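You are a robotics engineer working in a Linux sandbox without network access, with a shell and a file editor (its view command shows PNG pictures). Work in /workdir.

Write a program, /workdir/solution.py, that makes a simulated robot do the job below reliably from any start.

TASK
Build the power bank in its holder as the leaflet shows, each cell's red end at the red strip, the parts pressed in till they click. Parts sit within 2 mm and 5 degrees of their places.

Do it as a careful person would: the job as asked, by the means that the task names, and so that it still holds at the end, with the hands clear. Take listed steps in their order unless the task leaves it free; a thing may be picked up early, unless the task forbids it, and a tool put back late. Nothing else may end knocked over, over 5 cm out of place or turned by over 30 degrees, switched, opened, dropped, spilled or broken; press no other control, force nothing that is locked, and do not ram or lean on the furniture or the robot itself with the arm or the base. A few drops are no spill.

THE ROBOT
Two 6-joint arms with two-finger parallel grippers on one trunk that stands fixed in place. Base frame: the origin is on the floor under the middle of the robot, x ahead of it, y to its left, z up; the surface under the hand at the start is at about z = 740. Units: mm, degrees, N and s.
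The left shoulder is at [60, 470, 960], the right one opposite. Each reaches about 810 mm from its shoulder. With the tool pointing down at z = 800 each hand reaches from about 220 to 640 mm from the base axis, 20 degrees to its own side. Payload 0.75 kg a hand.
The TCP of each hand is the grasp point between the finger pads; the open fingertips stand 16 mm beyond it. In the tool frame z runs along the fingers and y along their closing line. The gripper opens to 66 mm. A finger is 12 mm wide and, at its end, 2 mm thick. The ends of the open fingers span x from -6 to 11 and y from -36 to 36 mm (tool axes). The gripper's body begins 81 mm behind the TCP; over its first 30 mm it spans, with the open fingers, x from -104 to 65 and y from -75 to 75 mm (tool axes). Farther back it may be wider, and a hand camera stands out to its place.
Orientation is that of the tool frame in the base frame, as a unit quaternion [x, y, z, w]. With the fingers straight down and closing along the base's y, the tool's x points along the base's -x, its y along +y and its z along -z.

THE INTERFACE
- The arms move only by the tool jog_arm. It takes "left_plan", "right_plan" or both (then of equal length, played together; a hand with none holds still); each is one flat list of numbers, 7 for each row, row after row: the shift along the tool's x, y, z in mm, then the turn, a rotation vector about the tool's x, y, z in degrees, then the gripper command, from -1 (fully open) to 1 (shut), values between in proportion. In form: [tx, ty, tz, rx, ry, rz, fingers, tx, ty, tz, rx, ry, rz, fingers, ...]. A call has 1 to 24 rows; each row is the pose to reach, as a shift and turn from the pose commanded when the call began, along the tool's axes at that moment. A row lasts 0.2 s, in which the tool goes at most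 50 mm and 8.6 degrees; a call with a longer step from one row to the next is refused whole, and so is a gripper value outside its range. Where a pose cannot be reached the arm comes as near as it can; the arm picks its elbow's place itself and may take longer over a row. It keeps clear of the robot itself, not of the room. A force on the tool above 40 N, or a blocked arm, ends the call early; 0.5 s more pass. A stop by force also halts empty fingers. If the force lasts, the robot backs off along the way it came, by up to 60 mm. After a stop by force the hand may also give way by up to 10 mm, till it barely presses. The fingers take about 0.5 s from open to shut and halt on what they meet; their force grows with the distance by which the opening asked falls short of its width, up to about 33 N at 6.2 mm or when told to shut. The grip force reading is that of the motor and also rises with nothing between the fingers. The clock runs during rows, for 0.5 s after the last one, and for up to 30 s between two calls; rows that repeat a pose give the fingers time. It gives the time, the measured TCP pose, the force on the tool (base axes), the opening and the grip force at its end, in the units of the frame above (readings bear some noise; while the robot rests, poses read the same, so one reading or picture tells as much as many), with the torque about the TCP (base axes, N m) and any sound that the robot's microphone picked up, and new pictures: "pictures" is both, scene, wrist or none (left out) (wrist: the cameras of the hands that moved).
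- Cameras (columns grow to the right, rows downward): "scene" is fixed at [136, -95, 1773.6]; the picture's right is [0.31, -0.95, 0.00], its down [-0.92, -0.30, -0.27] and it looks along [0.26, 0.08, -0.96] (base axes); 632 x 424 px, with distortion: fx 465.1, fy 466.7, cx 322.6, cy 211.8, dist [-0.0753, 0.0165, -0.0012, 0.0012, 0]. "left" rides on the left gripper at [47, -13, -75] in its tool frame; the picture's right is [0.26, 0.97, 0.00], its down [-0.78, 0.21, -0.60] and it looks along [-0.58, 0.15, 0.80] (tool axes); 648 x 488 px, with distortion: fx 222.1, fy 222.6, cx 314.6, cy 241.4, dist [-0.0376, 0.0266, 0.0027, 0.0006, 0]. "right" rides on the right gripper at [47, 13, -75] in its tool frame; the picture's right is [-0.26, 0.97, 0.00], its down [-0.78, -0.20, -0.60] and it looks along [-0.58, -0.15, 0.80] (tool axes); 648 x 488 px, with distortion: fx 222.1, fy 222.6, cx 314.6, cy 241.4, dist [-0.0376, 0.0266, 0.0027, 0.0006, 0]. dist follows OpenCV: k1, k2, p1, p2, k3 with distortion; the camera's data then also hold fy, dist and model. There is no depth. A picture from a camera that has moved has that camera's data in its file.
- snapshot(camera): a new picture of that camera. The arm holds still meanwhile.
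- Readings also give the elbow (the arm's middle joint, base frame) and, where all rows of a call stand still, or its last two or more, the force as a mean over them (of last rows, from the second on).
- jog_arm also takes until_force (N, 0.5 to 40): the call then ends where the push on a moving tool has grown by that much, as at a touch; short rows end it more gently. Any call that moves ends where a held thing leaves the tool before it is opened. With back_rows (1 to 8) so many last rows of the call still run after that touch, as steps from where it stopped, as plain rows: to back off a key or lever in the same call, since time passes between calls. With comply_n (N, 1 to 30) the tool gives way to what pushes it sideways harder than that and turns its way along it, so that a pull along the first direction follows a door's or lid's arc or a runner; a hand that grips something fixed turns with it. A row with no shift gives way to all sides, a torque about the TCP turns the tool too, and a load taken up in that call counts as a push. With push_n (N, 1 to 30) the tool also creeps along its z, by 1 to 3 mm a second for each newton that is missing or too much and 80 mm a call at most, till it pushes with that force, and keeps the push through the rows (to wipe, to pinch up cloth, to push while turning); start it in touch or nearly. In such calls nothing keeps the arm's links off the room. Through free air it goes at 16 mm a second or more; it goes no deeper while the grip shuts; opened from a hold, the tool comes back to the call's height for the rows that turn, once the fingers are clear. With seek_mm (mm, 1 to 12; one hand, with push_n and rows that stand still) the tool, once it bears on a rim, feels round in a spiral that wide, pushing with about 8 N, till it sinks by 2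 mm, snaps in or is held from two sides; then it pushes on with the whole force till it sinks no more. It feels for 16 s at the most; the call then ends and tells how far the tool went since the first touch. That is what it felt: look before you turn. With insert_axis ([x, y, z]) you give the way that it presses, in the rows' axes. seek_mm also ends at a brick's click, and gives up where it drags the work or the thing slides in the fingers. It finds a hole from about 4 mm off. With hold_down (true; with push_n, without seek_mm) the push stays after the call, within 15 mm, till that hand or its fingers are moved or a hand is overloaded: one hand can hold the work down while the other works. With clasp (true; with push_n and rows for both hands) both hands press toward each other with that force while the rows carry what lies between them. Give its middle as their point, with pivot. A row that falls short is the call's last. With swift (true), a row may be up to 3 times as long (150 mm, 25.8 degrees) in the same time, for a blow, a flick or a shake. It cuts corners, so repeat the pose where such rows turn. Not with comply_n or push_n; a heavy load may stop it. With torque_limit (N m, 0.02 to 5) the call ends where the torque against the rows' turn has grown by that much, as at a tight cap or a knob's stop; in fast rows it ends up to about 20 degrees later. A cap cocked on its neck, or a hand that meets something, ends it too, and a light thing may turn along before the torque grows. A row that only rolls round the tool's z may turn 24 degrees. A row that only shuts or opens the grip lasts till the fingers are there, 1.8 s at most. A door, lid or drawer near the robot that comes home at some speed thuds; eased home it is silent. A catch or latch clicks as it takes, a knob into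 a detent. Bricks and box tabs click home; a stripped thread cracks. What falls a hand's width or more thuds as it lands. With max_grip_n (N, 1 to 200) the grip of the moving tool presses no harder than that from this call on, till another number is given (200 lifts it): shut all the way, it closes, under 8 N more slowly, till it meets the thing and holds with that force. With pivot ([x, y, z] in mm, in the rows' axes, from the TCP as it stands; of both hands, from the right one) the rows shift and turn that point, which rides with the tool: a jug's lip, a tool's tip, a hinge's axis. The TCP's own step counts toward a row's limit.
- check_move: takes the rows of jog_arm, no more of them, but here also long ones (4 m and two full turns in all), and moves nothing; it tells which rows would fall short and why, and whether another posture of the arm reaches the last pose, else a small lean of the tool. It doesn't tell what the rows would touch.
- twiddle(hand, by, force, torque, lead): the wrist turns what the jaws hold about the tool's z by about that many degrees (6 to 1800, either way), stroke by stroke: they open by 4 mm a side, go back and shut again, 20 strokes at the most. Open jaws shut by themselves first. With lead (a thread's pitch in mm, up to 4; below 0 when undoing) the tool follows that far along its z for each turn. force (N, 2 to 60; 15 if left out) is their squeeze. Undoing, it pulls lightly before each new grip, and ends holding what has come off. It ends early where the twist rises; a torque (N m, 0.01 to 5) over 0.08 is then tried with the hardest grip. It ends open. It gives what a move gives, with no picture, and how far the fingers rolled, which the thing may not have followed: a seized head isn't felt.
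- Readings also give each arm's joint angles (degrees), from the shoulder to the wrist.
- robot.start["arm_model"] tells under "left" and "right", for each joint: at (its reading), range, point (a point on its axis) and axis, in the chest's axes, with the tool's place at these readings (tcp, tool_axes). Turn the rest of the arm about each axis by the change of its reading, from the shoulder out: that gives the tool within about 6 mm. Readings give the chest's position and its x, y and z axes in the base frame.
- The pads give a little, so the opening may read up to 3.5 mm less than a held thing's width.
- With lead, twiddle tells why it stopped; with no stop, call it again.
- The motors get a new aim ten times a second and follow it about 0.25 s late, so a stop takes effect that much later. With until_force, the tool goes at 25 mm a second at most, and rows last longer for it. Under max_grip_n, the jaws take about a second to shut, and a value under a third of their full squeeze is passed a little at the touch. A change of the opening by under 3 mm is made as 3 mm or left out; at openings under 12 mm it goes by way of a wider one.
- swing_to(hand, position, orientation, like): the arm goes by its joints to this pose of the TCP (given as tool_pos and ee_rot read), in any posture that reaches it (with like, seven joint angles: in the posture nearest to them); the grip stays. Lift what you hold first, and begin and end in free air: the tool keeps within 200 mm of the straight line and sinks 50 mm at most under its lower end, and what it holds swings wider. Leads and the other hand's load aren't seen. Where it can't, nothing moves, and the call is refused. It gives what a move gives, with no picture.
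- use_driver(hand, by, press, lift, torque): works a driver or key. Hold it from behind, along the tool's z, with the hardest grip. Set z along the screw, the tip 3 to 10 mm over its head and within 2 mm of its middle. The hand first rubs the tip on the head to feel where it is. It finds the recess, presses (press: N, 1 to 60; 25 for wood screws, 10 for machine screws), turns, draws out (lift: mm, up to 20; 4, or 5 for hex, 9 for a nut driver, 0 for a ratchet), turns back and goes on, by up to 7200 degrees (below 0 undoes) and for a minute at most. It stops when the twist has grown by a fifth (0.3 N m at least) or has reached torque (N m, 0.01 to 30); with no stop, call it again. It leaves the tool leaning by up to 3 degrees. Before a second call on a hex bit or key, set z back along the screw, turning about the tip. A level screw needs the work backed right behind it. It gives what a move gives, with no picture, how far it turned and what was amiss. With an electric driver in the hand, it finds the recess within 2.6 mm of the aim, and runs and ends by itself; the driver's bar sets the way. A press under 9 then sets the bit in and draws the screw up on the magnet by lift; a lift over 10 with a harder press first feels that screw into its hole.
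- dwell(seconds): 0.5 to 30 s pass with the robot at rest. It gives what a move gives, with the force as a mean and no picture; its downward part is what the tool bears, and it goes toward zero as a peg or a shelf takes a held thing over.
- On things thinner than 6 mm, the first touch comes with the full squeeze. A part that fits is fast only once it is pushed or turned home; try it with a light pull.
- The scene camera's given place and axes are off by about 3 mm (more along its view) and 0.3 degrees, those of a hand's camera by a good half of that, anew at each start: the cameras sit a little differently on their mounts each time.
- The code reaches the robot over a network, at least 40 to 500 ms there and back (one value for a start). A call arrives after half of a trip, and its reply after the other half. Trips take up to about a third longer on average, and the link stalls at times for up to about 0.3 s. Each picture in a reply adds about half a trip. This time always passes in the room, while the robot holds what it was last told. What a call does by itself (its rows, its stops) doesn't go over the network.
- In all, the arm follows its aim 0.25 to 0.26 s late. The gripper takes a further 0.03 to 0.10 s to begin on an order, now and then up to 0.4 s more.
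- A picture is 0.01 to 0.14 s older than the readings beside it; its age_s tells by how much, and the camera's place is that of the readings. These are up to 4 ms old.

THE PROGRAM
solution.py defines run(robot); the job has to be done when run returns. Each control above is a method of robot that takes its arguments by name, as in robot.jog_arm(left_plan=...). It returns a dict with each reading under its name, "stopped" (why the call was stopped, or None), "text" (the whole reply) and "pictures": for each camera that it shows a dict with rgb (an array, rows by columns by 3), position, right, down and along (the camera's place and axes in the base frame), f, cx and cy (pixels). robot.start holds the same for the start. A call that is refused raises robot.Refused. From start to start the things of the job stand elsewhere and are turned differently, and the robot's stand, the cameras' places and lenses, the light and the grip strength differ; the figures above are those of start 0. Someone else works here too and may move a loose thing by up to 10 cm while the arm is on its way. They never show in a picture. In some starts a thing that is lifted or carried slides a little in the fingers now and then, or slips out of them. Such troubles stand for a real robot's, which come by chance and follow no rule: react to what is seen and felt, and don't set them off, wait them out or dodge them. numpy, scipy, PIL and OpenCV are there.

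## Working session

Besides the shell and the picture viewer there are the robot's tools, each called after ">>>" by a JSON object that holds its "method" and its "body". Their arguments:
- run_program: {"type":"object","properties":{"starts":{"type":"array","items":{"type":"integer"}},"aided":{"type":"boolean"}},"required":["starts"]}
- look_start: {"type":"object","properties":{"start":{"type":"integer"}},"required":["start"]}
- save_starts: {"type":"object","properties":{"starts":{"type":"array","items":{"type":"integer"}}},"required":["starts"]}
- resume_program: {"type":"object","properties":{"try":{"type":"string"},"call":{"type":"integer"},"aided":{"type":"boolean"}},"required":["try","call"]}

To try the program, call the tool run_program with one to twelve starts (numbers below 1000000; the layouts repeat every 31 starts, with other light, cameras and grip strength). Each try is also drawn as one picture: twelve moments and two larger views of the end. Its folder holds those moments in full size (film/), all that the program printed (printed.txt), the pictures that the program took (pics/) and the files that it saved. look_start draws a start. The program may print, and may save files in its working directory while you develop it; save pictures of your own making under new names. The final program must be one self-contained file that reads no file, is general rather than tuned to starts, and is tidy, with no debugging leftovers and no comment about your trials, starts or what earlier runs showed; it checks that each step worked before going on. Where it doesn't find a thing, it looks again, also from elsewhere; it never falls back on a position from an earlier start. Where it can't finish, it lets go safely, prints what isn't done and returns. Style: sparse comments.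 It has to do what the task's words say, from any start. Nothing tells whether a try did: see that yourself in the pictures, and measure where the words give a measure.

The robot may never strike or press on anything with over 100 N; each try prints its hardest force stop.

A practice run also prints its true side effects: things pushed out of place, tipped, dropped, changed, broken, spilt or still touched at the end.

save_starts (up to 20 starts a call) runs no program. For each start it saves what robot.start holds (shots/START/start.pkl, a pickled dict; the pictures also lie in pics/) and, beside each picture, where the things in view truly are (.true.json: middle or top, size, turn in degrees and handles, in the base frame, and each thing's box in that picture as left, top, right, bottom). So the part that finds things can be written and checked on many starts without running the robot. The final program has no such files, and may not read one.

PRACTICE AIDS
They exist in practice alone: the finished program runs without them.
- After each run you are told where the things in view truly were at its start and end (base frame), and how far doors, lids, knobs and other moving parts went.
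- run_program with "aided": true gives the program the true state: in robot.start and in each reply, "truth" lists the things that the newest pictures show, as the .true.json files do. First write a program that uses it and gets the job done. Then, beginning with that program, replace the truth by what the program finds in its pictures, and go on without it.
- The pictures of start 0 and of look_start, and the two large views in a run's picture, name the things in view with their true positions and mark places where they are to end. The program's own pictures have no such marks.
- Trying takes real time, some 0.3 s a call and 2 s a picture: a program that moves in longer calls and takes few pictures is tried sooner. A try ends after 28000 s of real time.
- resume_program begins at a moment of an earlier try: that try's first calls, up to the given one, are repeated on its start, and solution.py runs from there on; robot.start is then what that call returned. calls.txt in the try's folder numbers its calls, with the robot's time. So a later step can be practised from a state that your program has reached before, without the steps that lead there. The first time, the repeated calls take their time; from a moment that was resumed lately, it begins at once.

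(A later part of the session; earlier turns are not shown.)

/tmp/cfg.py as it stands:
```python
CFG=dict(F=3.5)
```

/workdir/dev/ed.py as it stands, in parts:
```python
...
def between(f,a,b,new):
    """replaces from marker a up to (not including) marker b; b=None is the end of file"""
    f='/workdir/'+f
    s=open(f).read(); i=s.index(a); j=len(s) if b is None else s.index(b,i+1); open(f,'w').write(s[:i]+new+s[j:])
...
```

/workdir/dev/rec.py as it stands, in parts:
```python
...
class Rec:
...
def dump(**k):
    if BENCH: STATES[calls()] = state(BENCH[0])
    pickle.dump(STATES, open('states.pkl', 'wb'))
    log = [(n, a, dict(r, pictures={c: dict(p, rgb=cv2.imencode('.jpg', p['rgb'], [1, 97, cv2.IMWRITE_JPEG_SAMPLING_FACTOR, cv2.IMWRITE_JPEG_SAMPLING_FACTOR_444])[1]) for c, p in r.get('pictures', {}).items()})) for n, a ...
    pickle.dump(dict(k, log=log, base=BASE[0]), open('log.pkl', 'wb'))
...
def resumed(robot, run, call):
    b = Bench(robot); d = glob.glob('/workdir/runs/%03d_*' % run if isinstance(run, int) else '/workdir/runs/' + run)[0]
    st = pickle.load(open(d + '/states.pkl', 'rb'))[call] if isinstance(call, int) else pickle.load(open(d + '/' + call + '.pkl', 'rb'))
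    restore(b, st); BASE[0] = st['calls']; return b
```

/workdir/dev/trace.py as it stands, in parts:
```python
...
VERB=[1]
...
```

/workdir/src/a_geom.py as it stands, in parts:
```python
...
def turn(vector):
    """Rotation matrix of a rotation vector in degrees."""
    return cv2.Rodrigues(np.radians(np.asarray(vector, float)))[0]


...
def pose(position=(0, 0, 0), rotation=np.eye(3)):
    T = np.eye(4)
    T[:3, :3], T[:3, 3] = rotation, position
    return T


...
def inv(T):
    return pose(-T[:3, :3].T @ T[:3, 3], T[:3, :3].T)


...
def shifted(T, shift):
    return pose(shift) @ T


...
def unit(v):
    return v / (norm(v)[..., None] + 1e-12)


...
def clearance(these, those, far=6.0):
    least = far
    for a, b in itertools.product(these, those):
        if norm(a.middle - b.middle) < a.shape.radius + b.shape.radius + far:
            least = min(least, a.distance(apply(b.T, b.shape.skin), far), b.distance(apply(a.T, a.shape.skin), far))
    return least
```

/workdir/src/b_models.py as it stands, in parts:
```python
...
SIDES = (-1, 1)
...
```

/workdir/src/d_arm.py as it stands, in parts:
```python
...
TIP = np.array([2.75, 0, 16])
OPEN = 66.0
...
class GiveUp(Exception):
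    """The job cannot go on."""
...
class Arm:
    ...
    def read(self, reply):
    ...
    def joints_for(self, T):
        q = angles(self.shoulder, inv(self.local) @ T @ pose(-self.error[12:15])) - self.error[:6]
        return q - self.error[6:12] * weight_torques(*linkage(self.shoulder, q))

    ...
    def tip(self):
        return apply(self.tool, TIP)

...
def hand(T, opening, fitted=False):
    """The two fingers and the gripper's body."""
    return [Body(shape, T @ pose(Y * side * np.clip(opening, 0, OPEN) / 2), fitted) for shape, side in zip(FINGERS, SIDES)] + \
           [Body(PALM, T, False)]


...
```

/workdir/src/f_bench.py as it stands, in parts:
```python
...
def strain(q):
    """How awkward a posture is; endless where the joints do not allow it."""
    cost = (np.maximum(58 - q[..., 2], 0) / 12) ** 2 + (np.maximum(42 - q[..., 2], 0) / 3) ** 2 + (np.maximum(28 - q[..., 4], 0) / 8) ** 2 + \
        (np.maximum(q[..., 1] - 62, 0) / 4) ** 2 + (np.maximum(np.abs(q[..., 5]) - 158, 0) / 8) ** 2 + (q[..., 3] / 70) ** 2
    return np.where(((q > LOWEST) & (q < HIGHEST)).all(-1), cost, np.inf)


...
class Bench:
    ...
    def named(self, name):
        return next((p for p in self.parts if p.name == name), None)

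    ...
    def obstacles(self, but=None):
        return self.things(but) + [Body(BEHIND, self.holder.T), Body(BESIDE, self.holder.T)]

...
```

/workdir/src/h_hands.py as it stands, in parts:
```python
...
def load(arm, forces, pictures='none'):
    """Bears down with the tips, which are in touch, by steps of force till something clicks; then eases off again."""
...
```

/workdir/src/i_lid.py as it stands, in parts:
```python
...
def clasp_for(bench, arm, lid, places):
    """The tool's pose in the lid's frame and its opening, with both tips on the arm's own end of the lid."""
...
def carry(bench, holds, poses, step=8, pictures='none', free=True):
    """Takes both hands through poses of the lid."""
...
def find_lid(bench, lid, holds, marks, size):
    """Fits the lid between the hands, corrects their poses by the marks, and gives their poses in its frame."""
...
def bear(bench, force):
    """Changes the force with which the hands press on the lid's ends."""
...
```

```bash
cd /workdir && cat dev/rec.py dev/trace.py dev/r1.py dev/r2.py dev/r3.py dev/r4.py dev/build.py dev/ed.py dev/pre.py; cat dev/dbg.py; cat /tmp/v.py /tmp/o.py
```

```text
import pickle, time, os, copy, glob
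np.set_printoptions(precision=2, suppress=True, linewidth=200)
LOG = []; STATES = {}; BENCH = []; BASE = [0]
def calls(): return BASE[0] + len(LOG) - 1
class Rec:
    def __init__(s, r): s.r = r; s.start = r.start; s.Refused = r.Refused; LOG.append(('start', {}, r.start))
    def __getattr__(s, n):
        def f(**k):
            if BENCH: STATES[calls()] = state(BENCH[0])
            x = getattr(s.r, n)(**k)
            if n != 'check_move': LOG.append((n, k, x))
            return x
        return f
def dump(**k):
    if BENCH: STATES[calls()] = state(BENCH[0])
    pickle.dump(STATES, open('states.pkl', 'wb'))
    log = [(n, a, dict(r, pictures={c: dict(p, rgb=cv2.imencode('.jpg', p['rgb'], [1, 97, cv2.IMWRITE_JPEG_SAMPLING_FACTOR, cv2.IMWRITE_JPEG_SAMPLING_FACTOR_444])[1]) for c, p in r.get('pictures', {}).items()})) for n, a, r in LOG]
    pickle.dump(dict(k, log=log, base=BASE[0]), open('log.pkl', 'wb'))
def state(b):
    return dict(calls=calls(), holder=b.holder.T, shell=b.shell.T, sight=[(s[0].side, *s[1:]) for s in b.sightings], parts=[(p.name, p.T, p.seated) for p in b.parts],
              arms=[dict({k: copy.deepcopy(v) for k, v in a.__dict__.items() if k not in ('reply', 'robot', 'held')}, held=b.parts.index(a.held) if a.held in b.parts else None) for a in b.arms])
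def restore(b, st):
    b.holder.T = st['holder']; b.shell.T = st.get('shell', st['holder']); b.sightings = [(b.arms[s[0] == 'right'], *s[1:]) for s in st['sight']]
    b.parts = [Part(n, T) for n, T, _ in st['parts']]
    for p, (_, _, s) in zip(b.parts, st['parts']): p.seated = s
    for a, d in zip(b.arms, st['arms']): a.__dict__.update(copy.deepcopy(d)); a.held = None if d['held'] is None else b.parts[d['held']]
def resumed(robot, run, call):
    b = Bench(robot); d = glob.glob('/workdir/runs/%03d_*' % run if isinstance(run, int) else '/workdir/runs/' + run)[0]
    st = pickle.load(open(d + '/states.pkl', 'rb'))[call] if isinstance(call, int) else pickle.load(open(d + '/' + call + '.pkl', 'rb'))
    restore(b, st); BASE[0] = st['calls']; return b


NAMES={'red contact strip':'red strip','white contact strip':'white strip','protection board':'guard','round cell':'cell','charger board':'charger','charge gauge':'gauge','power button':'button','torch module':'torch','upper shell':'lid'}
def last_truth():
    for n,k,r in LOG[::-1]:
        if r.get('pictures') and 'truth' in r: return r['truth']
    return []
def tr(part):
    t=[x for x in last_truth() if NAMES.get(x['name'])==part.name]
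    if not t: return ''
    x=min(t,key=lambda x:norm(part.middle-x['centre'])); return 'true %s t%d y%d'%(np.array(x['centre']).astype(int),x['tilt'],x['yaw'])
def ps(p): return '%s z%s h%.0f'%(p.middle.round(1),p.T[:3,2].round(2),heading(p.T[:3,0]))
VERB=[1]
def say(level,*a):
    if level<=VERB[0]: print(calls(),*a)
def traced(name,after,before=None):
    obj,_,attr=name.rpartition('.'); f=getattr(globals()[obj],attr) if obj else globals()[attr]
    def g(*a,**k):
        c=before(*a,**k) if before else None
        try: r=f(*a,**k)
        except Setback as e:
            if not hasattr(e,'told'): e.told=1; say(0,'SETBACK in',name,str(e)[:200])
            raise
        after(r,c,*a,**k); return r
    setattr(globals()[obj],attr,g) if obj else globals().__setitem__(attr,g)
def tilt_of(T): return angle_between(T[:3,2],-Z)
traced('Planner.plan',lambda r,c,s:say(1,'PLAN',s.part.name,r and ' '.join('%s:%s/%.0f@%.0f%s'%(x.what,x.arm.side[0],tilt_of(x.T@x.grip),apply(x.grip,TIP)[0],'L%d'%x.lean if x.lean else '') for x in r)))
traced('find_hold',lambda r,c,b,a,*_:say(2,' hold d',(apply(a.hold@inv(c),TIP)-TIP).round(1),turn_of(a.hold@inv(c)).round(1),'sh %.2f op %.1f'%(share(a.held),a.opening),tr(a.held)),lambda b,a,*_:a.hold)
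def _tb(r,c,b,a,m,*_):
    s=''
    if a.held:
        T=a.tool@a.hold; P=min((b.shell.T@p for n,p in STEPS if n==a.held.name),key=lambda P:norm(P[:3,3]-T[:3,3])); P=a.held.kind.likes(P,T)
        s='rel %s %s sh %.2f %s'%((T[:3,3]-P[:3,3]).round(1),turn_of(T@inv(P)).round(1),share(a.held),tr(a.held))
    say(2,' bearing',r,(a.tip-c).round(1),'sh %.2f'%(sum(x.support for x in m)/(1+sum(x.seen for x in m))),s)
traced('take_bearing',_tb,lambda b,a,*_:a.tip)
traced('load',lambda r,c,a,f,*_:f and say(1+(len(f)==1),' load',a.clicked,len(LOG)-c[1]-1,(a.tip-c[0]).round(1),LOG[-2][2][a.side+'_wrist_force'],a.reply['stopped'] or ''),lambda a,*_:(a.tip,len(LOG)))
traced('offset_in_touch',lambda r,c,b,a,*_:say(1,' touch',r[0].round(1),'ends',r[1].round(1),r[2].round(1),tr(a.held)))
traced('Bench.examine',lambda r,c,b,p:say(1,'EXAMINE',p.name,r,ps(p),tr(p)))
traced('pick',lambda r,c,b,p,*a:say(2,' picked'))
traced('check_grip',lambda *a:0)
for _n in ('seat','rest','hand_over','recover','locate'): traced(_n,lambda *a:0)
_rec=recover
def recover(b):
    FAILS.append(calls())
    if len(FAILS)>CFG.get('fails',2): raise GiveUp('too many setbacks')
    _rec(b)
FAILS=[]
traced('Bench.look',lambda r,c,b,t,*a,**k:say(2,' look',unit(t-r.T[:3,3]).round(2),'%.0f'%norm(t-r.T[:3,3])))
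_refine=refine
def refine(part,views,*a,**k):
    import sys
    T=part.T; m=part.middle; _refine(part,views,*a,**k)
    if sys._getframe(1).f_code.co_name=='examine' and VERB[0]>2: print('   way',part.T[:3,2].round(1),part.T[:3,0].round(1),'%.2f %.2f'%(part.score,share(part)))
    if sys._getframe(1).f_code.co_name=='pick': say(2,' refit',(part.middle-m).round(1),turn_of(part.T@inv(T)).round(0),'sc %.2f sh %.2f'%(part.score,share(part)),ps(part),tr(part))
def from_truth(b,things):
    red=[t for t in things if 'red con' in t['name']][0]['centre']
    d=b.holder.T[:3,3]-(485 if red[0]<610 else 535, round((red[1]-250)/50)*50+15,740); print('holder',b.holder.T[:3,3],d)
    for t in things:
        n=NAMES.get(t['name'])
        if not n: continue
        T=flat(0,0,0,t['yaw']+(90 if n in ('cell','charger','lid','gauge','torch') else 0))
        if n in('gauge','torch','button'): T=T@ON_FACE
        T[:3,3]=np.array(t['centre'])+d-T[:3,:3]@SHAPES[n].middle
        b.parts.append(Part(n,resting(SHAPES[n],T,max(740,t['foot_top_z'][0]))))
def opening(robot):
    b=Bench(robot)
    for A in b.arms: A.swing(A.aim); b.park(A); b.find_mount(A)
    b.find_holder()
    for A in b.arms: b.tour(A)
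    b.survey(); return b
traced('Bench.__init__',lambda r,c,b,*a:BENCH.append(b))
def _fl(r,c,b,lid,h,m,s):
    P=b.shell.T@STEPS[-1][1]; E=inv(P)@lid.T
    say(1,' lid',E[:3,3].round(1),turn_of(E).round(1),'sh %.2f %.2f'%(share(lid),sum(x.support for x in m)/(1+sum(x.seen for x in m))),*[apply(v,TIP).round(1) for v in r.values()],tr(lid))
traced('find_lid',_fl)
traced('clasp_for',lambda r,c,b,a,l,p:say(1,' clasp',a.side,r[0][:3,2].round(2),r[0][:3,0].round(2),'%.0f'%r[1],strain(a.joints_for(p@r[0])).round(1)))
def run(robot):
    robot=Rec(robot); VERB[0]=2
    try:
        t=time.time(); b=opening(robot); print('holder',b.holder.T[:3,3],len(b.sightings),'cpu %.0f'%time.process_time(),' | '.join('%s %.2f'%(p.name[:5],p.score) for p in b.parts))
        save(b,'a')
        for k,(name,place) in enumerate(STEPS[:1]):
            part=next(p for p in b.parts if p.name==name and not p.seated)
            b.examine(part); put_in(b,part,place); save(b,'s%d'%k)
    finally: dump()
def run(robot):
    robot=Rec(robot); VERB[0]=CFG.get('v',2)
    try:
        b=resumed(robot,*CFG['st'])
        for n in CFG.get('seated',[]): p=b.named(n); p.seated=True; p.T=b.shell.T@dict(STEPS)[n]
        exec(CFG.get('pre',''))
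        for k in CFG['steps']:
            put_in(b,*STEPS[k]); print(calls(),'DONE',STEPS[k][0])
    except GiveUp as e: print('GIVEUP',e)
    finally: dump()
def run(robot):
    robot=Rec(robot); VERB[0]=CFG.get('v',2)
    try:
        b=resumed(robot,*CFG['st']); lid=locate(b,'lid'); lay_lid(b,lid,b.shell.T@STEPS[-1][1])
    finally: dump()
def run(robot):
    robot=Rec(robot); VERB[0]=1
    try:
        b=resumed(robot,42,686); lid=b.named('lid'); holds={A:inv(lid.T)@A.tool for A in b.arms}; T0=lid.T
        if CFG['F']!=3.5: bear(b,CFG['F'])
        for z in (2,5,9,14,20,28,35,35):
            carry(b,holds,[shifted(T0,Z*z)],5,'wrist')
            print(z,*[(A.tip.round(1),(A.q-A.aim).round(1)) for A in b.arms],tr(lid))
    finally: dump()
"""python dev/build.py [extra dev files...]: concatenates src/ and the extras into solution.py"""
import glob,sys
open('/workdir/solution.py','w').write(''.join(open(f).read() for f in sorted(glob.glob('/workdir/src/*.py'))+sys.argv[1:]))
def sub(f,a,b,n=1):
    f='/workdir/'+f if not f.startswith('/') else f
    s=open(f).read(); assert a in s,(f,a[:60]); open(f,'w').write(s.replace(a,b,n))
def between(f,a,b,new):
    """replaces from marker a up to (not including) marker b; b=None is the end of file"""
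    f='/workdir/'+f
    s=open(f).read(); i=s.index(a); j=len(s) if b is None else s.index(b,i+1); open(f,'w').write(s[:i]+new+s[j:])
A,B,C,D,E,F,G,H,I,J=['src/'+n+'.py' for n in 'a_geom b_models c_vision d_arm e_parts f_bench g_plan h_hands i_lid j_job'.split()]
import glob as _g
for _f in sorted(_g.glob('/workdir/src/*.py'))+['/workdir/dev/dbg.py']: exec(compile(open(_f).read(),_f,'exec'))
import sys,pickle,time; sys.path.insert(0,'/workdir/dev')
from mont import mont
import numpy as np, cv2
np.set_printoptions(precision=2,suppress=True,linewidth=200)
def overlay(view,bodies,scale=2,crop=None,gam=.7,m=None):
    im=(255*(view.rgb.clip(0,255)/255.)**gam).astype(np.uint8)
    im=cv2.resize(im,None,fx=scale,fy=scale,interpolation=cv2.INTER_CUBIC)
    if m is None: m=view.edge_points(bodies,3000); good=np.ones(len(m['n']),bool)
    else: good=m['good']
    px=(view.pixels(m['n'])+.5)*scale-.5
    for p,g in zip(px,good): cv2.circle(im,tuple(int(round(v*16)) for v in p),8,(255,255,0) if g else (255,0,255),-1,cv2.LINE_8,4)
    if crop is not None:
        c,w,h=crop; c=view.project(c)*scale; x=int(np.clip(c[0]-w/2,0,im.shape[1]-w)); y=int(np.clip(c[1]-h/2,0,im.shape[0]-h)); im=im[y:y+h,x:x+w]
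    return im
def paramfit(build,p,keys,fits,pick,prior=2.0):
    """one Gauss-Newton step on shape parameters with the fits' freedoms eliminated; build(p)->list of shapes, pick(body)->index or None"""
    base=build(p); D=[]
    for k in keys:
        q=type(p)(p); q[k]+=1e-3; D.append([(a.points-b.points)/1e-3 for a,b in zip(build(q),base)])
    H=np.eye(len(keys))/prior**2; g=np.zeros(len(keys))
    for fit in fits:
        Js,Ks,r,w=[],[],[],[]
        for m in fit.matches:
            K=np.zeros((len(m['J']),len(keys)))
            for b,body in enumerate(m['bodies']):
                j=pick(body)
                if j is None: continue
                i=m['body']==b; s=body.shape; e=m['edge'][i]; u=(s.span[e,0]+(s.span[e,1]-s.span[e,0])*m['u'][i])[:,None]
                for k in range(len(keys)):
                    d=D[k][j][s.ends[e,0]]*(1-u)+D[k][j][s.ends[e,1]]*u
                    K[i,k]=((d@body.T[:3,:3].T)*m['pull'][i]).sum(1)
            ww=m['quality']*np.exp(-.5*(m['miss']/1.0)**2); t=ww.sum(1)
            Js.append(m['J']);Ks.append(K);r.append((ww*m['miss']).sum(1)/(t+1e-9));w.append(m['weight']*t/(t+.15))
        if not Js: continue
        J,K,r,w=map(np.concatenate,(Js,Ks,r,w))
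        A=(J.T*w)@J+np.eye(J.shape[1]); B=(J.T*w)@K
        H+=(K.T*w)@K-B.T@np.linalg.solve(A,B); g+=(K.T*w)@r-B.T@np.linalg.solve(A,(J.T*w)@r-fit.theta)
    d=np.linalg.solve(H,g)
    for k,v in zip(keys,d): p[k]=float(p[k]+v)
    return dict(zip(keys,np.sqrt(np.diag(np.linalg.inv(H)))))
def show(p,sd=None): print(','.join(f'{k}={v:.2f}'+(f'[{sd[k]:.1f}]' if sd and sd.get(k,0)>.1 else '') for k,v in p.items()))
def crop(view,c,half,scale,gam=.8):
    p=view.project(np.array(c,float)); M=np.array([[-scale,0,(p[0]+half)*scale],[0,-scale,(p[1]+half)*scale]])
    return cv2.warpAffine((255*(view.rgb.clip(0,255)/255.)**gam).astype(np.uint8),M,(int(2*half*scale),)*2,flags=cv2.INTER_CUBIC)
class P(dict):
    __getattr__=dict.__getitem__
def arm_of(reply,side):
    class R: start=reply
    return Arm(R,side)
def replay_aims(D,side):
    """yields (index,name,q before,q,aim,previous row's aim)"""
    A=arm_of(D['log'][0][2],side); T=linkage(A.shoulder,A.q)[2]
    for i,(n,k,r) in enumerate(D['log']):
        if n=='swing_to' and k['hand']==side: prev=T; T=pose(k['position'],Rotation.from_quat(k['orientation']).as_matrix())
        elif n=='jog_arm' and side+'_plan' in k:
            rows=np.reshape(k[side+'_plan'],(-1,7)); Ts=[T]+[T@pose(x[:3],turn(x[3:6])) for x in rows]; T=Ts[-1]
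            prev=next((t for t in Ts[::-1] if max(gap(t,T))>1e-3),T)
        else: continue
        q0=A.q; A.read(r); yield i,n,q0,A.q,angles(A.shoulder,T),angles(A.shoulder,prev)
        if r['stopped']: T=linkage(A.shoulder,A.q)[2]
NAMES={'red contact strip':'red strip','white contact strip':'white strip','protection board':'guard','round cell':'cell','charger board':'charger','charge gauge':'gauge','power button':'button','torch module':'torch','upper shell':'lid'}
def truth(s):
    import json
    T={}
    for f in _g.glob(f'/workdir/shots/{s}/pics/*.true.json'):
        for t in json.load(open(f))['things']: T[(t['name'],tuple(t['centre']))]=t
    return list(T.values())
def rundir(run): return _g.glob('/workdir/runs/'+(run if '_' in str(run) else '%03d_*'%int(run)))[0]
def load(run):
    D=pickle.load(open(rundir(run)+'/log.pkl','rb'))
    for _,_,r in D['log']:
        for p in r.get('pictures',{}).values():
            if p['rgb'].ndim<3: p['rgb']=cv2.imdecode(p['rgb'],1)
    if os.path.exists(rundir(run)+'/states.pkl'): D['states']=pickle.load(open(rundir(run)+'/states.pkl','rb'))
    return D
exec(open('/workdir/dev/rec.py').read())
def bench_at(D,call):
    b=Bench(type('R',(),dict(start=D['log'][0][2],Refused=KeyError))); restore(b,D['states'][call])
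    for a in b.arms: a.reply=D['log'][call-D['base']][2]
    return b
def bench_of(D,run,name):
    b=Bench(type('R',(),dict(start=D['log'][0][2],Refused=KeyError))); restore(b,pickle.load(open(rundir(run)+f'/{name}.pkl','rb'))); return b
def views_of(D,b,idx):
    out=[]
    for k,i in idx:
        if k=='scene': continue
        A=b.arms[k=='right']; r=D['log'][i][2]; A.read(r); v=View(r['pictures'][k],A.camera_at(A.q),fingers=hand(A.tool,A.opening)[:2]); v.side=k; out.append(v)
    return out
def ortho(v,T,hx,hy,z,s=3):
    g=np.stack(np.meshgrid(np.arange(hy,-hy,-1/s),np.arange(hx,-hx,-1/s))[::-1],-1); P=apply(T,np.concatenate([g,np.full(g.shape[:2]+(1,),z)],-1))
    return cv2.remap(v.rgb,v.project(P).astype(np.float32),None,cv2.INTER_CUBIC)
exec(open('/workdir/dev/pre.py').read())
# usage: v.py run call,call,... [half scale cols]   (nearest earlier picture of each call)
D=load(sys.argv[1]); base=D['base']; ims=[]; lab=[]
half=int(sys.argv[3]) if len(sys.argv)>3 else 70; sc=float(sys.argv[4]) if len(sys.argv)>4 else 3
for c in map(int,sys.argv[2].split(',')):
    while not D['log'][c-base][2].get('pictures'): c-=1
    n,k,r=D['log'][c-base]
    for side,p in r.get('pictures',{}).items():
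        v=View(p,MOUNTS.get(side)); ims.append(crop(v,TIP+Z*3,half,sc) if half else cv2.resize(p['rgb'][::-1,::-1],None,fx=sc,fy=sc)); lab.append(c)
mont(ims,min(len(ims),int(sys.argv[5]) if len(sys.argv)>5 else 3),'/tmp/v.png',labels=lab)
exec(open('/workdir/dev/pre.py').read())
# usage: o.py run calls [half scale cols]: held part overlay as the program had it one call later
D=load(sys.argv[1]); base=D['base']; ims=[]; lab=[]
half=int(sys.argv[3]) if len(sys.argv)>3 else 150; sc=float(sys.argv[4]) if len(sys.argv)>4 else 2
for c in map(int,sys.argv[2].split(',')):
    while not D['log'][c-base][2].get('pictures'): c-=1
    b=bench_at(D,c)
    for A in b.arms:
        if A.side not in A.reply['pictures']: continue
        v=b.view(A); near=[p for p in b.parts if not p.seated and norm(p.middle-A.tip)<p.shape.radius+50]
        bodies=b.scene(([A.held] if A.held else near)+[b.shell]+[p for p in b.parts if p.seated])
        im=overlay(v,bodies+v.fingers,sc,(A.tip,int(min(2*half,648)*sc),int(min(2*half,488)*sc)))[::-1,::-1]; ims.append(im); lab.append(c)
mont(ims,min(len(ims),int(sys.argv[5]) if len(sys.argv)>5 else 2),'/tmp/v.png',labels=lab)
```

```bash
cd /workdir && ./mk r4 "F=8" && cat runs/043_start7/printed.txt | cut -c1-250; ls runs/043_start7 runs/042_start7; python /tmp/v.py 42 686,688 0 1 2
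```

```text
2 (array([414.1,  70.8, 761.9]), array([ 1.1,  2.2,  0.8, -0.2,  0.1,  0.9])) (array([ 443.2, -121.9,  760.2]), array([-2. ,  2. ,  0.7, -0.6, -0.1, -0.4])) true [420 -24 767] t0 y-81
5 (array([414.1,  71.8, 765.6]), array([0.9, 2.1, 0.8, 0.3, 0.1, 0.3])) (array([ 442.7, -121.3,  763.6]), array([-1.6,  2. ,  0.9, -0.8, -0.1, -0.4])) true [420 -23 767] t0 y-81
9 (array([413.3,  71.7, 768.6]), array([ 1. ,  2.3,  1. ,  0.5,  0.2, -0.1])) (array([ 442.3, -120.7,  767.2]), array([-1.6,  2.1,  1. , -0.9, -0. , -0.5])) true [429 -22 769] t0 y-81
14 (array([413.2,  71.1, 774.3]), array([0.9, 2.3, 0.6, 0.3, 0.3, 0.2])) (array([ 443.1, -121. ,  773. ]), array([-1.6,  2.1,  0.8, -1. , -0.1, -0.3])) true [430 -22 774] t1 y-81
20 (array([413.4,  71.1, 781.3]), array([0.9, 2.3, 0.7, 0.5, 0.4, 0.3])) (array([ 442.5, -120.7,  779.1]), array([-1.5,  2.1,  0.8, -1.3,  0.2, -0.1])) true [429 -22 772] t18 y-82
28 (array([413.4,  71.8, 788.6]), array([1. , 2.3, 0.9, 0.4, 0.4, 0.7])) (array([ 441.9, -120.2,  787.5]), array([-1.5,  2.1,  0.4, -0.9,  0.2, -0.3])) true [426 -22 775] t27 y-82
35 (array([414. ,  71. , 796.9]), array([1.4, 2.2, 1.2, 0.2, 0.2, 0.9])) (array([ 441.2, -120.9,  793.5]), array([-1.5,  2.1,  1. , -1. ,  0.3, -0.7])) true [425 -23 780] t32 y-83
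35 (array([414.4,  71.6, 797. ]), array([1.3, 0.9, 1.1, 0.8, 0.2, 0.6])) (array([ 443.3, -120.2,  795. ]), array([-1.6,  2. ,  0.8, -1.3,  0.5, -0.4])) true [425 -22 780] t34 y-82
runs/042_start7:
calls.txt
film
film.png
log.pkl
pics
printed.txt
solution.py
states.pkl

runs/043_start7:
calls.txt
film
film.png
log.pkl
pics
printed.txt
solution.py
states.pklTraceback (most recent call last):
  File "/tmp/v.py", line 6, in <module>
    while not D['log'][c-base][2].get('pictures'): c-=1
              ~~~~~~~~^^^^^^^^
IndexError: list index out of range
```

>>> {"method": "resume_program", "body": {"try": "042_start7", "call": 686, "aided": true}}

```text
start 7: the program ran to its end; ended at 1530 s after 9 calls; force stops 0; side effects: pb lid is still touched; picture: runs/044_start7/film.png
truly, at the start (base frame, mm): red contact strip middle [639.0, 203.0, 754.0], turned -91.0 degrees; white contact strip middle [593.0, 204.0, 754.0], turned -91.0 degrees; protection board middle [524.0, -246.0, 754.0], turned -108.0 degrees; round cell middle [322.0, 182.0, 749.0], turned -146.0 degrees; round cell middle [416.0, 207.0, 755.0], turned 89.0 degrees; round cell middle [416.0, 124.0, 755.0], turned 104.0 degrees; round cell middle [515.0, 259.0, 755.0], turned -91.0 degrees; round cell middle [514.0, 205.0, 755.0], turned -91.0 degrees; round cell middle [530.0, 100.0, 752.0], turned 130.0 degrees; charger board middle [473.0, -317.0, 759.0], turned -111.0 degrees; charge gauge middle [505.0, -202.0, 751.0], turned 168.0 degrees; power button middle [387.0, -320.0, 750.0], turned -144.0 degrees; torch module middle [332.0, 20.0, 745.0], turned -50.0 degrees; upper shell middle [420.0, -23.0, 767.0], turned -81.0 degrees; parts board middle [445.0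, -258.0, 747.0], turned -108.0 degrees; lower shell middle [535.0, -35.0, 762.0], turned -90.0 degrees
truly, at the end (base frame, mm): red contact strip middle [569.0, -14.0, 767.0], turned -90.0 degrees; white contact strip middle [501.0, -15.0, 767.0], turned -90.0 degrees; protection board middle [535.0, -84.0, 767.0], turned 0.0 degrees; round cell middle [535.0, 41.0, 767.0], turned -89.0 degrees; round cell middle [535.0, -4.0, 767.0], turned -90.0 degrees; round cell middle [535.0, -48.0, 767.0], turned -90.0 degrees; round cell middle [535.0, 18.0, 767.0], turned -90.0 degrees; round cell middle [535.0, -26.0, 767.0], turned -90.0 degrees; round cell middle [535.0, -70.0, 768.0], turned 90.0 degrees; charger board middle [536.0, -107.0, 762.0], turned -90.0 degrees; charge gauge middle [535.0, -99.0, 769.0], turned -90.0 degrees; power button middle [511.0, -100.0, 768.0], turned 62.0 degrees; torch module middle [562.0, -111.0, 767.0], turned 90.0 degrees; upper shell middle [419.0, -24.0, 797.0], turned -81.0 degrees; lower shell middle [535.0, -35.0, 762.0], turned -90.0 degrees; parts board middle [444.0, -259.0, 747.0], turned -107.0 degrees
2 (array([414. ,  70.6, 760.8]), array([2.4, 2.5, 1.3, 0.5, 0.2, 0.3])) (array([ 442.5, -122.3,  758.9]), array([-4.1,  2.2,  1.2, -1.7, -0.2,  0. ])) true [420 -24 767] t0 y-81
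5 (array([412. ,  71.9, 761.6]), array([2.4, 2.6, 1.6, 0.8, 0.3, 0.5])) (array([ 441. , -120.8,  762.1]), array([-3.9,  2.2,  1.1, -1.6, -0. , -0.2])) true [420 -23 767] t0 y-81
9 (array([411.6,  71.7, 766.6]), array([2.4, 2.8, 1.5, 1.1, 0.6, 0.4])) (array([ 442.5, -120.6,  767.9]), array([-3.8,  2.2,  1.2, -1.8, -0.2,  0.1])) true [420 -23 769] t1 y-81
14 (array([411.8,  71.9, 773.4]), array([ 2.4,  2.8,  1.3,  1.3,  0.7, -0. ])) (array([ 441.7, -120.4,  771.7]), array([-3.8,  2.4,  1.1, -1.6,  0.1, -0.1])) true [416 -23 774] t0 y-81
20 (array([412.3,  70.9, 782.1]), array([ 2.4,  2.6,  1.5,  1.7,  0.8, -0.4])) (array([ 442.9, -121.2,  779.1]), array([-3.9,  2.3,  1.2, -1.3,  0. , -0.3])) true [414 -24 782] t0 y-81
28 (array([412.8,  69.7, 790.5]), array([2.4, 2.5, 1.5, 1. , 0.5, 0.3])) (array([ 443.4, -122.3,  787. ]), array([-3.9,  2.2,  1.3, -1.8, -0.1, -0.2])) true [414 -25 790] t1 y-81
35 (array([413. ,  69.4, 797. ]), array([2.4, 2.5, 1.6, 0.8, 0.3, 0.7])) (array([ 442.7, -122.5,  792.7]), array([-3.9,  2.3,  1.4, -1.8,  0. , -0.3])) true [414 -25 796] t1 y-81
35 (array([412.5,  70.7, 796.4]), array([2.4, 0.8, 1.6, 1.2, 0.4, 0.1])) (array([ 444.5, -121.5,  795.2]), array([-4. ,  2.2,  1.3, -1.9,  0.1, -0.1])) true [417 -24 797] t0 y-81
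```

```bash
cd /workdir && python - <<'EOF'
exec(open('/workdir/dev/pre.py').read())
D=load(44); print(D['base'],len(D['log']))
EOF
python /tmp/v.py 44 687,688,690,692,695 120 1.6 4
```

```text
686 10
```

View /tmp/v.png

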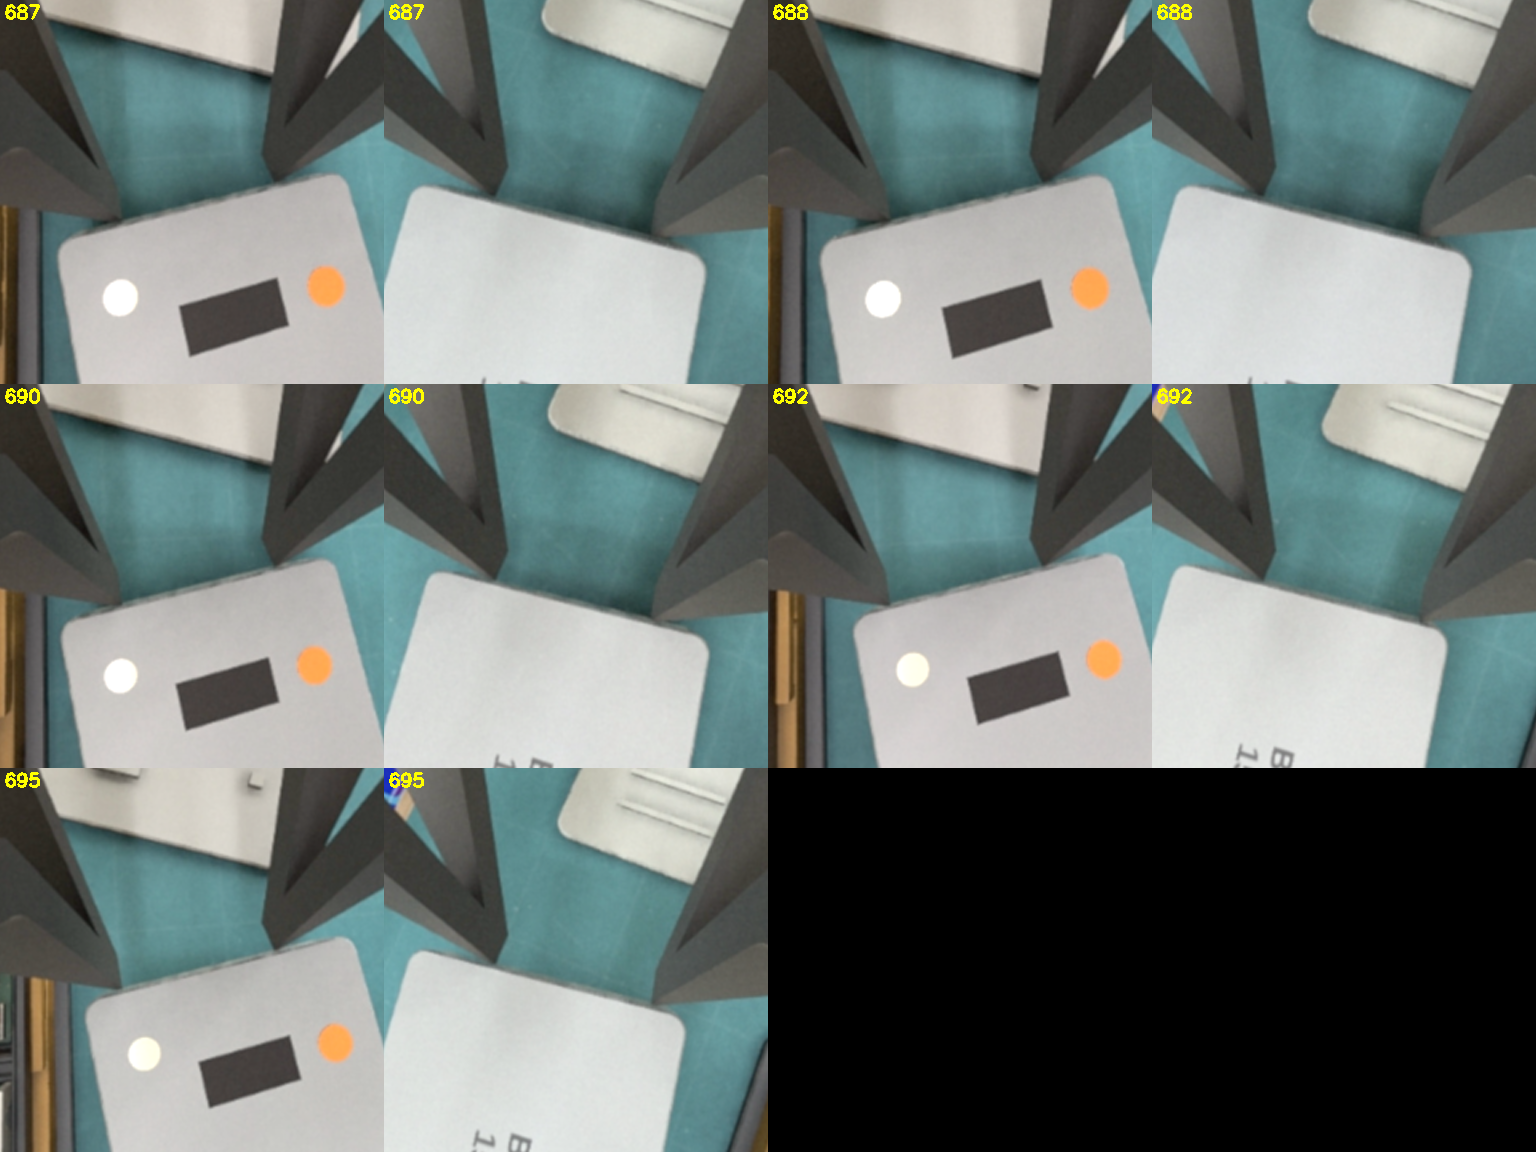

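```bash
cd /workdir && cut -c1-220 runs/042_start7/printed.txt | head -20; cat > dev/r4.py <<'EOF'
def run(robot):
    robot=Rec(robot); VERB[0]=1
    try:
        b=resumed(robot,42,686); lid=b.named('lid'); holds={A:inv(lid.T)@A.tool for A in b.arms}; T0=lid.T
        def show(z):
            find_lid(b,lid,holds,[],2)
            print(z,*[(A.tip.round(1),(A.q-A.aim).round(1)) for A in b.arms])
        if CFG.get('up'):
            bear(b,0); carry(b,{A:shifted(h,Y*A.sign*3) for A,h in holds.items()},[T0,shifted(T0,Z*CFG['up']),shifted(T0,Z*CFG['up'])],3,'wrist')
            holds={A:shifted(h,Z*CFG['up']) for A,h in holds.items()}
            carry(b,holds,[T0],3,'wrist',False); show('touch')
        bear(b,CFG['F']); show('bear')
        for z in CFG.get('zs',(2,5,9,14,20,35)):
            carry(b,holds,[shifted(T0,Z*z)],5,'wrist'); show(z)
    finally: dump()
EOF
./mk r4 "F=8,up=4"
```

```text
676  look [ 0.05 -0.07 -1.  ] 150
676 EXAMINE lid True [425.9 -25.5 763.5] z[-0.01 -0.02  1.  ] h9 true [420 -23 767] t0 y-81
676  clasp left [ 0.   -0.47 -0.88] [-0.   -0.88  0.47] 44 [0.2 0.2 0.4 0.4]
679  bearing True [-3.4 -1.1  0.9] sh 0.83 
679  clasp right [ 0.    0.47 -0.88] [0.   0.88 0.47] 44 [0.3 0.3 0.2 0.2]
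681  bearing True [ 0.2 -1.7 -2.7] sh 0.89 
682  bearing True [ 0.1 -0.1 -0.2] sh 0.81 
682  bearing True [-0.2  0.2 -0.3] sh 0.84 
686  lid [-114.8   11.    -8.9] [ 0.8 -0.5  9.3] sh 0.82 0.00 [ 3.7 97.6  3.9] [  2.  -97.4   4.8] true [420 -24 767] t0 y-81
687 SETBACK in find_lid the lid is not between the hands
Traceback (most recent call last):
  File "solution.py", line 1942, in run
    b=resumed(robot,*CFG['st']); lid=locate(b,'lid'); lay_lid(b,lid,b.shell.T@STEPS[-1][1])
                                                      ~~~~~~~^^^^^^^^^^^^^^^^^^^^^^^^^^^^^^
  File "solution.py", line 1761, in lay_lid
    holds = find_lid(bench, lid, holds, [], 2)
```

>>> {"method": "resume_program", "body": {"try": "042_start7", "call": 686, "aided": true}}

```text
start 7: the program ran to its end; ended at 1535 s after 10 calls; force stops 0; side effects: pb lid is still touched; picture: runs/045_start7/film.png
truly, at the start (base frame, mm): red contact strip middle [639.0, 203.0, 754.0], turned -91.0 degrees; white contact strip middle [593.0, 204.0, 754.0], turned -91.0 degrees; protection board middle [524.0, -246.0, 754.0], turned -108.0 degrees; round cell middle [322.0, 182.0, 749.0], turned -146.0 degrees; round cell middle [416.0, 207.0, 755.0], turned 89.0 degrees; round cell middle [416.0, 124.0, 755.0], turned 104.0 degrees; round cell middle [515.0, 259.0, 755.0], turned -91.0 degrees; round cell middle [514.0, 205.0, 755.0], turned -91.0 degrees; round cell middle [530.0, 100.0, 752.0], turned 130.0 degrees; charger board middle [473.0, -317.0, 759.0], turned -111.0 degrees; charge gauge middle [505.0, -202.0, 751.0], turned 168.0 degrees; power button middle [387.0, -320.0, 750.0], turned -144.0 degrees; torch module middle [332.0, 20.0, 745.0], turned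 -50.0 degrees; upper shell middle [420.0, -23.0, 767.0], turned -81.0 degrees; parts board middle [445.0, -258.0, 747.0], turned -108.0 degrees; lower shell middle [535.0, -35.0, 762.0], turned -90.0 degrees
truly, at the end (base frame, mm): red contact strip middle [569.0, -14.0, 767.0], turned -90.0 degrees; white contact strip middle [501.0, -15.0, 767.0], turned -90.0 degrees; protection board middle [535.0, -84.0, 767.0], turned 0.0 degrees; round cell middle [535.0, 41.0, 767.0], turned -89.0 degrees; round cell middle [535.0, -4.0, 767.0], turned -90.0 degrees; round cell middle [535.0, -48.0, 767.0], turned -90.0 degrees; round cell middle [535.0, 18.0, 767.0], turned -90.0 degrees; round cell middle [535.0, -26.0, 767.0], turned -90.0 degrees; round cell middle [535.0, -70.0, 768.0], turned 90.0 degrees; charger board middle [536.0, -107.0, 762.0], turned -90.0 degrees; charge gauge middle [535.0, -99.0, 769.0], turned -90.0 degrees; power button middle [511.0, -100.0, 768.0], turned 62.0 degrees; torch module middle [562.0, -111.0, 767.0], turned 90.0 degrees; upper shell middle [413.0, -24.0, 801.0], turned -81.0 degrees; lower shell middle [535.0, -35.0, 762.0], turned -90.0 degrees; parts board middle [444.0, -259.0, 747.0], turned -107.0 degrees
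689  lid [-114.9   10.8   -8.7] [ 0.8 -0.5  9.2] sh 0.86 0.00 [ 4.4 98.3  7.5] [  1.5 -98.2   8. ] true [420 -24 767] t0 y-81
touch (array([414.3,  71.6, 765.6]), array([ 0.3,  0.5,  0.7, -0.3,  0.2,  0.6])) (array([ 444. , -122.6,  763.4]), array([-0.5,  1.9,  0.8,  0. ,  0.2, -0.5]))
690  lid [-114.8   10.8   -9. ] [ 0.7 -0.6  9.3] sh 0.78 0.00 [ 5.2 97.5  7.2] [  0.8 -97.1   7.7] true [420 -24 767] t0 y-81
bear (array([415.1,  71. , 764.8]), array([3.1, 0.9, 1.3, 1. , 0.6, 0.2])) (array([ 443.3, -121.6,  762.9]), array([-4.7,  2. ,  1.2, -1.5, -0.1, -0.1]))
691  lid [-115.    11.5   -8.9] [ 0.8 -0.6  9.6] sh 0.80 0.00 [ 4.9 97.6  7.2] [ -0.1 -97.2   8.3] true [420 -23 767] t0 y-81
2 (array([414.3,  71.6, 764.9]), array([ 2.5,  2.4,  0.9,  1.2,  0.4, -0.4])) (array([ 442.6, -121.1,  763.6]), array([-4. ,  2.2,  0.6, -1.7, -0.3,  0.1]))
692  lid [-119.9   10.9   -8.1] [ 0.9 -1.2  9.3] sh 0.82 0.00 [ 9.7 97.6  8.6] [  4.4 -97.2   9. ] true [415 -24 768] t1 y-81
5 (array([414.4,  71.8, 767.4]), array([ 2.5,  2.6,  1.5,  1.2,  0.4, -0.1])) (array([ 441.6, -121.1,  765.1]), array([-3.7,  2.3,  1. , -1.8, -0.2, -0.2]))
693  lid [-120.2   10.5   -2.7] [ 0.5 -0.8  9.5] sh 0.87 0.00 [ 9.7 97.5  8.6] [  3.8 -97.3   9.1] true [415 -24 773] t0 y-81
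9 (array([413.8,  71.4, 772.1]), array([2.6, 2.7, 1.4, 1.2, 0.4, 0.4])) (array([ 441. , -121.5,  771.1]), array([-3.8,  2.3,  1.2, -1.9,  0.2, -0.1]))
694  lid [-120.4   11.     3.1] [ 0.3 -1.   9.3] sh 0.85 0.00 [ 9.7 97.6  8.5] [  6.5 -97.2   9. ] true [414 -24 779] t1 y-81
14 (array([413.8,  72. , 777.5]), array([2.6, 2.7, 1.2, 1.2, 0.4, 0.3])) (array([ 443.1, -120.6,  777.3]), array([-3.8,  2.2,  1.2, -1.8, -0.1, -0.3]))
695  lid [-120.5   10.4    9.5] [ 1.2 -0.8  9.4] sh 0.90 0.00 [ 9.6 97.5  8.4] [  6.4 -97.2   9.1] true [414 -24 785] t0 y-81
20 (array([413.7,  71.1, 785.4]), array([2.6, 2.6, 1.4, 1.1, 0.5, 0.3])) (array([ 443.2, -121.3,  782.2]), array([-3.9,  2.3,  1.2, -1.6, -0.1, -0.3]))
696  lid [-121.3   10.2   25.1] [ 0.8 -0.9  9.4] sh 0.91 0.00 [ 9.7 97.4  8.4] [  7.2 -97.2   9.1] true [413 -24 801] t0 y-81
35 (array([412.8,  71. , 800.3]), array([2.7, 2.5, 1.6, 0.8, 0.5, 0.6])) (array([ 443.1, -121.3,  798.4]), array([-3.9,  2.2,  1.4, -1.6, -0.1, -0.6]))
```

```bash
cd /workdir && cp src/i_lid.py /tmp/i_lid_tips.py && ./e <<'EOF'
between(I,'def clasp_for','def carry','''def clasp_for(bench, arm, lid, places):
    """The tool's pose in the lid's frame with the pad of the outer finger on the arm's own end of the lid."""
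    options, around = [], bench.obstacles(lid)
    for tilt, lean, flip in itertools.product(range(12, 48, 4), range(-24, 25, 4), SIDES):
        z = turn(-Y * lean) @ turn(-X * tilt * arm.sign) @ -Z
        x = unit(np.cross(z, Y)) * flip
        R = np.c_[x, np.cross(z, x), z]
        T = pose((0, 92 * arm.sign, 6.5) - R @ (TIP + Y * OPEN / 2 * np.sign(R[1, 1]) * arm.sign), R)
        options.append((strain(arm.joints_for(places @ T)).max() + (lean / 10) ** 2 + ((tilt - 15) / 15) ** 2, T))
    for cost, T in sorted(options, key=lambda option: option[0]):
        if np.isfinite(cost) and all(clearance(hand(P @ T, OPEN)[2:], around) > 5 and clearance(hand(P @ T, OPEN)[:2], around) > 1 for P in places):
            return T, OPEN
    raise GiveUp('the lid cannot be reached')


''')
sub(I,'CLASP = 3.5','CLASP = 6.0')
EOF
./mk r3 "st=(42,676),v=2"; sed -i 's/lid=locate(b,.lid.);/lid=b.named("lid") if CFG["st"][1]==676 else locate(b,"lid");/' dev/r3.py; ./mk r3 "st=(42,676),v=2"
```

```text
(no output)
```

>>> {"method": "resume_program", "body": {"try": "042_start7", "call": 676, "aided": true}}

```text
start 7: the program ran to its end; ended at 1525 s after 16 calls; force stops 0; side effects: none; picture: runs/046_start7/film.png
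truly, at the start (base frame, mm): red contact strip middle [639.0, 203.0, 754.0], turned -91.0 degrees; white contact strip middle [593.0, 204.0, 754.0], turned -91.0 degrees; protection board middle [524.0, -246.0, 754.0], turned -108.0 degrees; round cell middle [322.0, 182.0, 749.0], turned -146.0 degrees; round cell middle [416.0, 207.0, 755.0], turned 89.0 degrees; round cell middle [416.0, 124.0, 755.0], turned 104.0 degrees; round cell middle [515.0, 259.0, 755.0], turned -91.0 degrees; round cell middle [514.0, 205.0, 755.0], turned -91.0 degrees; round cell middle [530.0, 100.0, 752.0], turned 130.0 degrees; charger board middle [473.0, -317.0, 759.0], turned -111.0 degrees; charge gauge middle [505.0, -202.0, 751.0], turned 168.0 degrees; power button middle [387.0, -320.0, 750.0], turned -144.0 degrees; torch module middle [332.0, 20.0, 745.0], turned -50.0 degrees; upper shell middle [420.0, -23.0, 767.0], turned -81.0 degrees; parts board middle [445.0, -258.0, 747.0], turned -108.0 degrees; lower shell middle [535.0, -35.0, 762.0], turned -90.0 degrees
truly, at the end (base frame, mm): upper shell middle [535.0, -35.0, 774.0], turned -90.0 degrees; lower shell middle [535.0, -35.0, 762.0], turned -90.0 degrees; parts board middle [420.0, -23.0, 756.0], turned -79.0 degrees; parts board middle [521.0, 204.0, 746.0], turned -91.0 degrees; parts board middle [444.0, -259.0, 747.0], turned -107.0 degrees; leaflet middle [829.0, 13.0, 873.0], turned -95.0 degrees; stop peg middle [542.0, 345.0, 760.0], turned -90.0 degrees; rubber cushion middle [498.0, 345.0, 755.0], turned -90.0 degrees; thumb nut middle [450.0, 345.0, 758.0], turned -90.0 degrees; stop peg middle [542.0, 395.0, 760.0], turned -90.0 degrees; rubber cushion middle [498.0, 395.0, 755.0], turned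 -90.0 degrees; thumb nut middle [450.0, 395.0, 758.0], turned -90.0 degrees; parts board middle [540.0, 420.0, 748.0], turned -90.0 degrees; cross bar middle [585.0, 420.0, 759.0], turned 0.0 degrees; cross bar middle [629.0, 420.0, 759.0], turned 0.0 degrees; stop peg middle [542.0, 445.0, 760.0], turned -90.0 degrees
676  clasp left [ 0.12 -0.47 -0.87] [ 0.99 -0.    0.14] 66 [0.2 0.  0.2 0.2]
677  bearing True [-1.7 -1.   1. ] sh 0.82 
677  clasp right [ 0.07  0.28 -0.96] [ 1.   -0.    0.07] 66 [0.2 0.1 0.1 0.1]
678  bearing True [ 0.2 -1.7 -2.1] sh 0.93 
679  bearing True [-0.2 -0.2 -0.4] sh 0.79 
679  bearing True [ 0.2 -0.2 -0.5] sh 0.85 
683  lid [-113.3    9.7   -8.7] [ 0.8 -0.9  9.1] sh 0.83 0.00 [-2.  63.1 22.4] [  0.7 -59.8  15.5] true [422 -25 767] t0 y-81
684  lid [-116.6   11.7   22.9] [ 1.  -1.   8.7] sh 0.95 0.00 [-1.8 62.8 22. ] [ -0.3 -59.7  14.8] true [419 -22 798] t0 y-82
685  lid [-1.   5.  34.4] [-1.1  1.1 -2.1] sh 0.84 0.77 [-0.7 61.9 18.8] [ -1.7 -59.9  14.6] true [534 -31 804] t2 y-92
686  lid [ 0.8  1.1 12.9] [-0.3 -0.5 -0.5] sh 0.88 0.73 [-0.4 62.2 20.3] [ -1.9 -60.   14.6] true [536 -34 785] t1 y-91
687  lid [0.4 0.3 6.6] [-0.5 -0.6  0.2] sh 0.90 0.81 [-0.3 62.  20.1] [ -1.9 -60.   14.9] true [535 -34 779] t1 y-90
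688  lid [-0.7 -0.5  3.7] [ 1.2 -0.6 -1. ] sh 0.86 0.80 [ 0.  62.4 20.8] [ -2.3 -59.8  14. ] true [534 -35 776] t1 y-91
689  lid [ 0.2 -1.5  4.5] [-1.3 -0.6  0.8] sh 0.84 0.81 [-0.3 62.  19.9] [ -2.1 -59.8  14.2] true [535 -36 777] t2 y-89
690  lid [ 0.7 -0.8  1.7] [ 0.2 -0.9  0.5] sh 0.81 0.84 [-0.3 62.1 20.1] [ -1.2 -59.5  11.9] true [536 -35 774] t0 y-90
```

```bash
cd /workdir && python /tmp/v.py 46 688,690,692 0 1 2; cat runs/046_start7/calls.txt | tail -18 | cut -c1-200
```

```text
675 1474.5 s jog_arm
676 1477.2 s jog_arm
677 1480.4 s jog_arm
678 1485.1 s jog_arm
679 1487.6 s jog_arm
680 1489.7 s jog_arm
681 1491.5 s jog_arm
682 1493.3 s jog_arm
683 1495.5 s jog_arm
684 1499.2 s jog_arm
685 1503.5 s jog_arm
686 1507.1 s jog_arm
687 1509.9 s jog_arm
688 1512.4 s jog_arm
689 1515.0 s jog_arm
690 1518.3 s jog_arm
691 1521.3 s jog_arm
692 1525.2 s jog_arm
```

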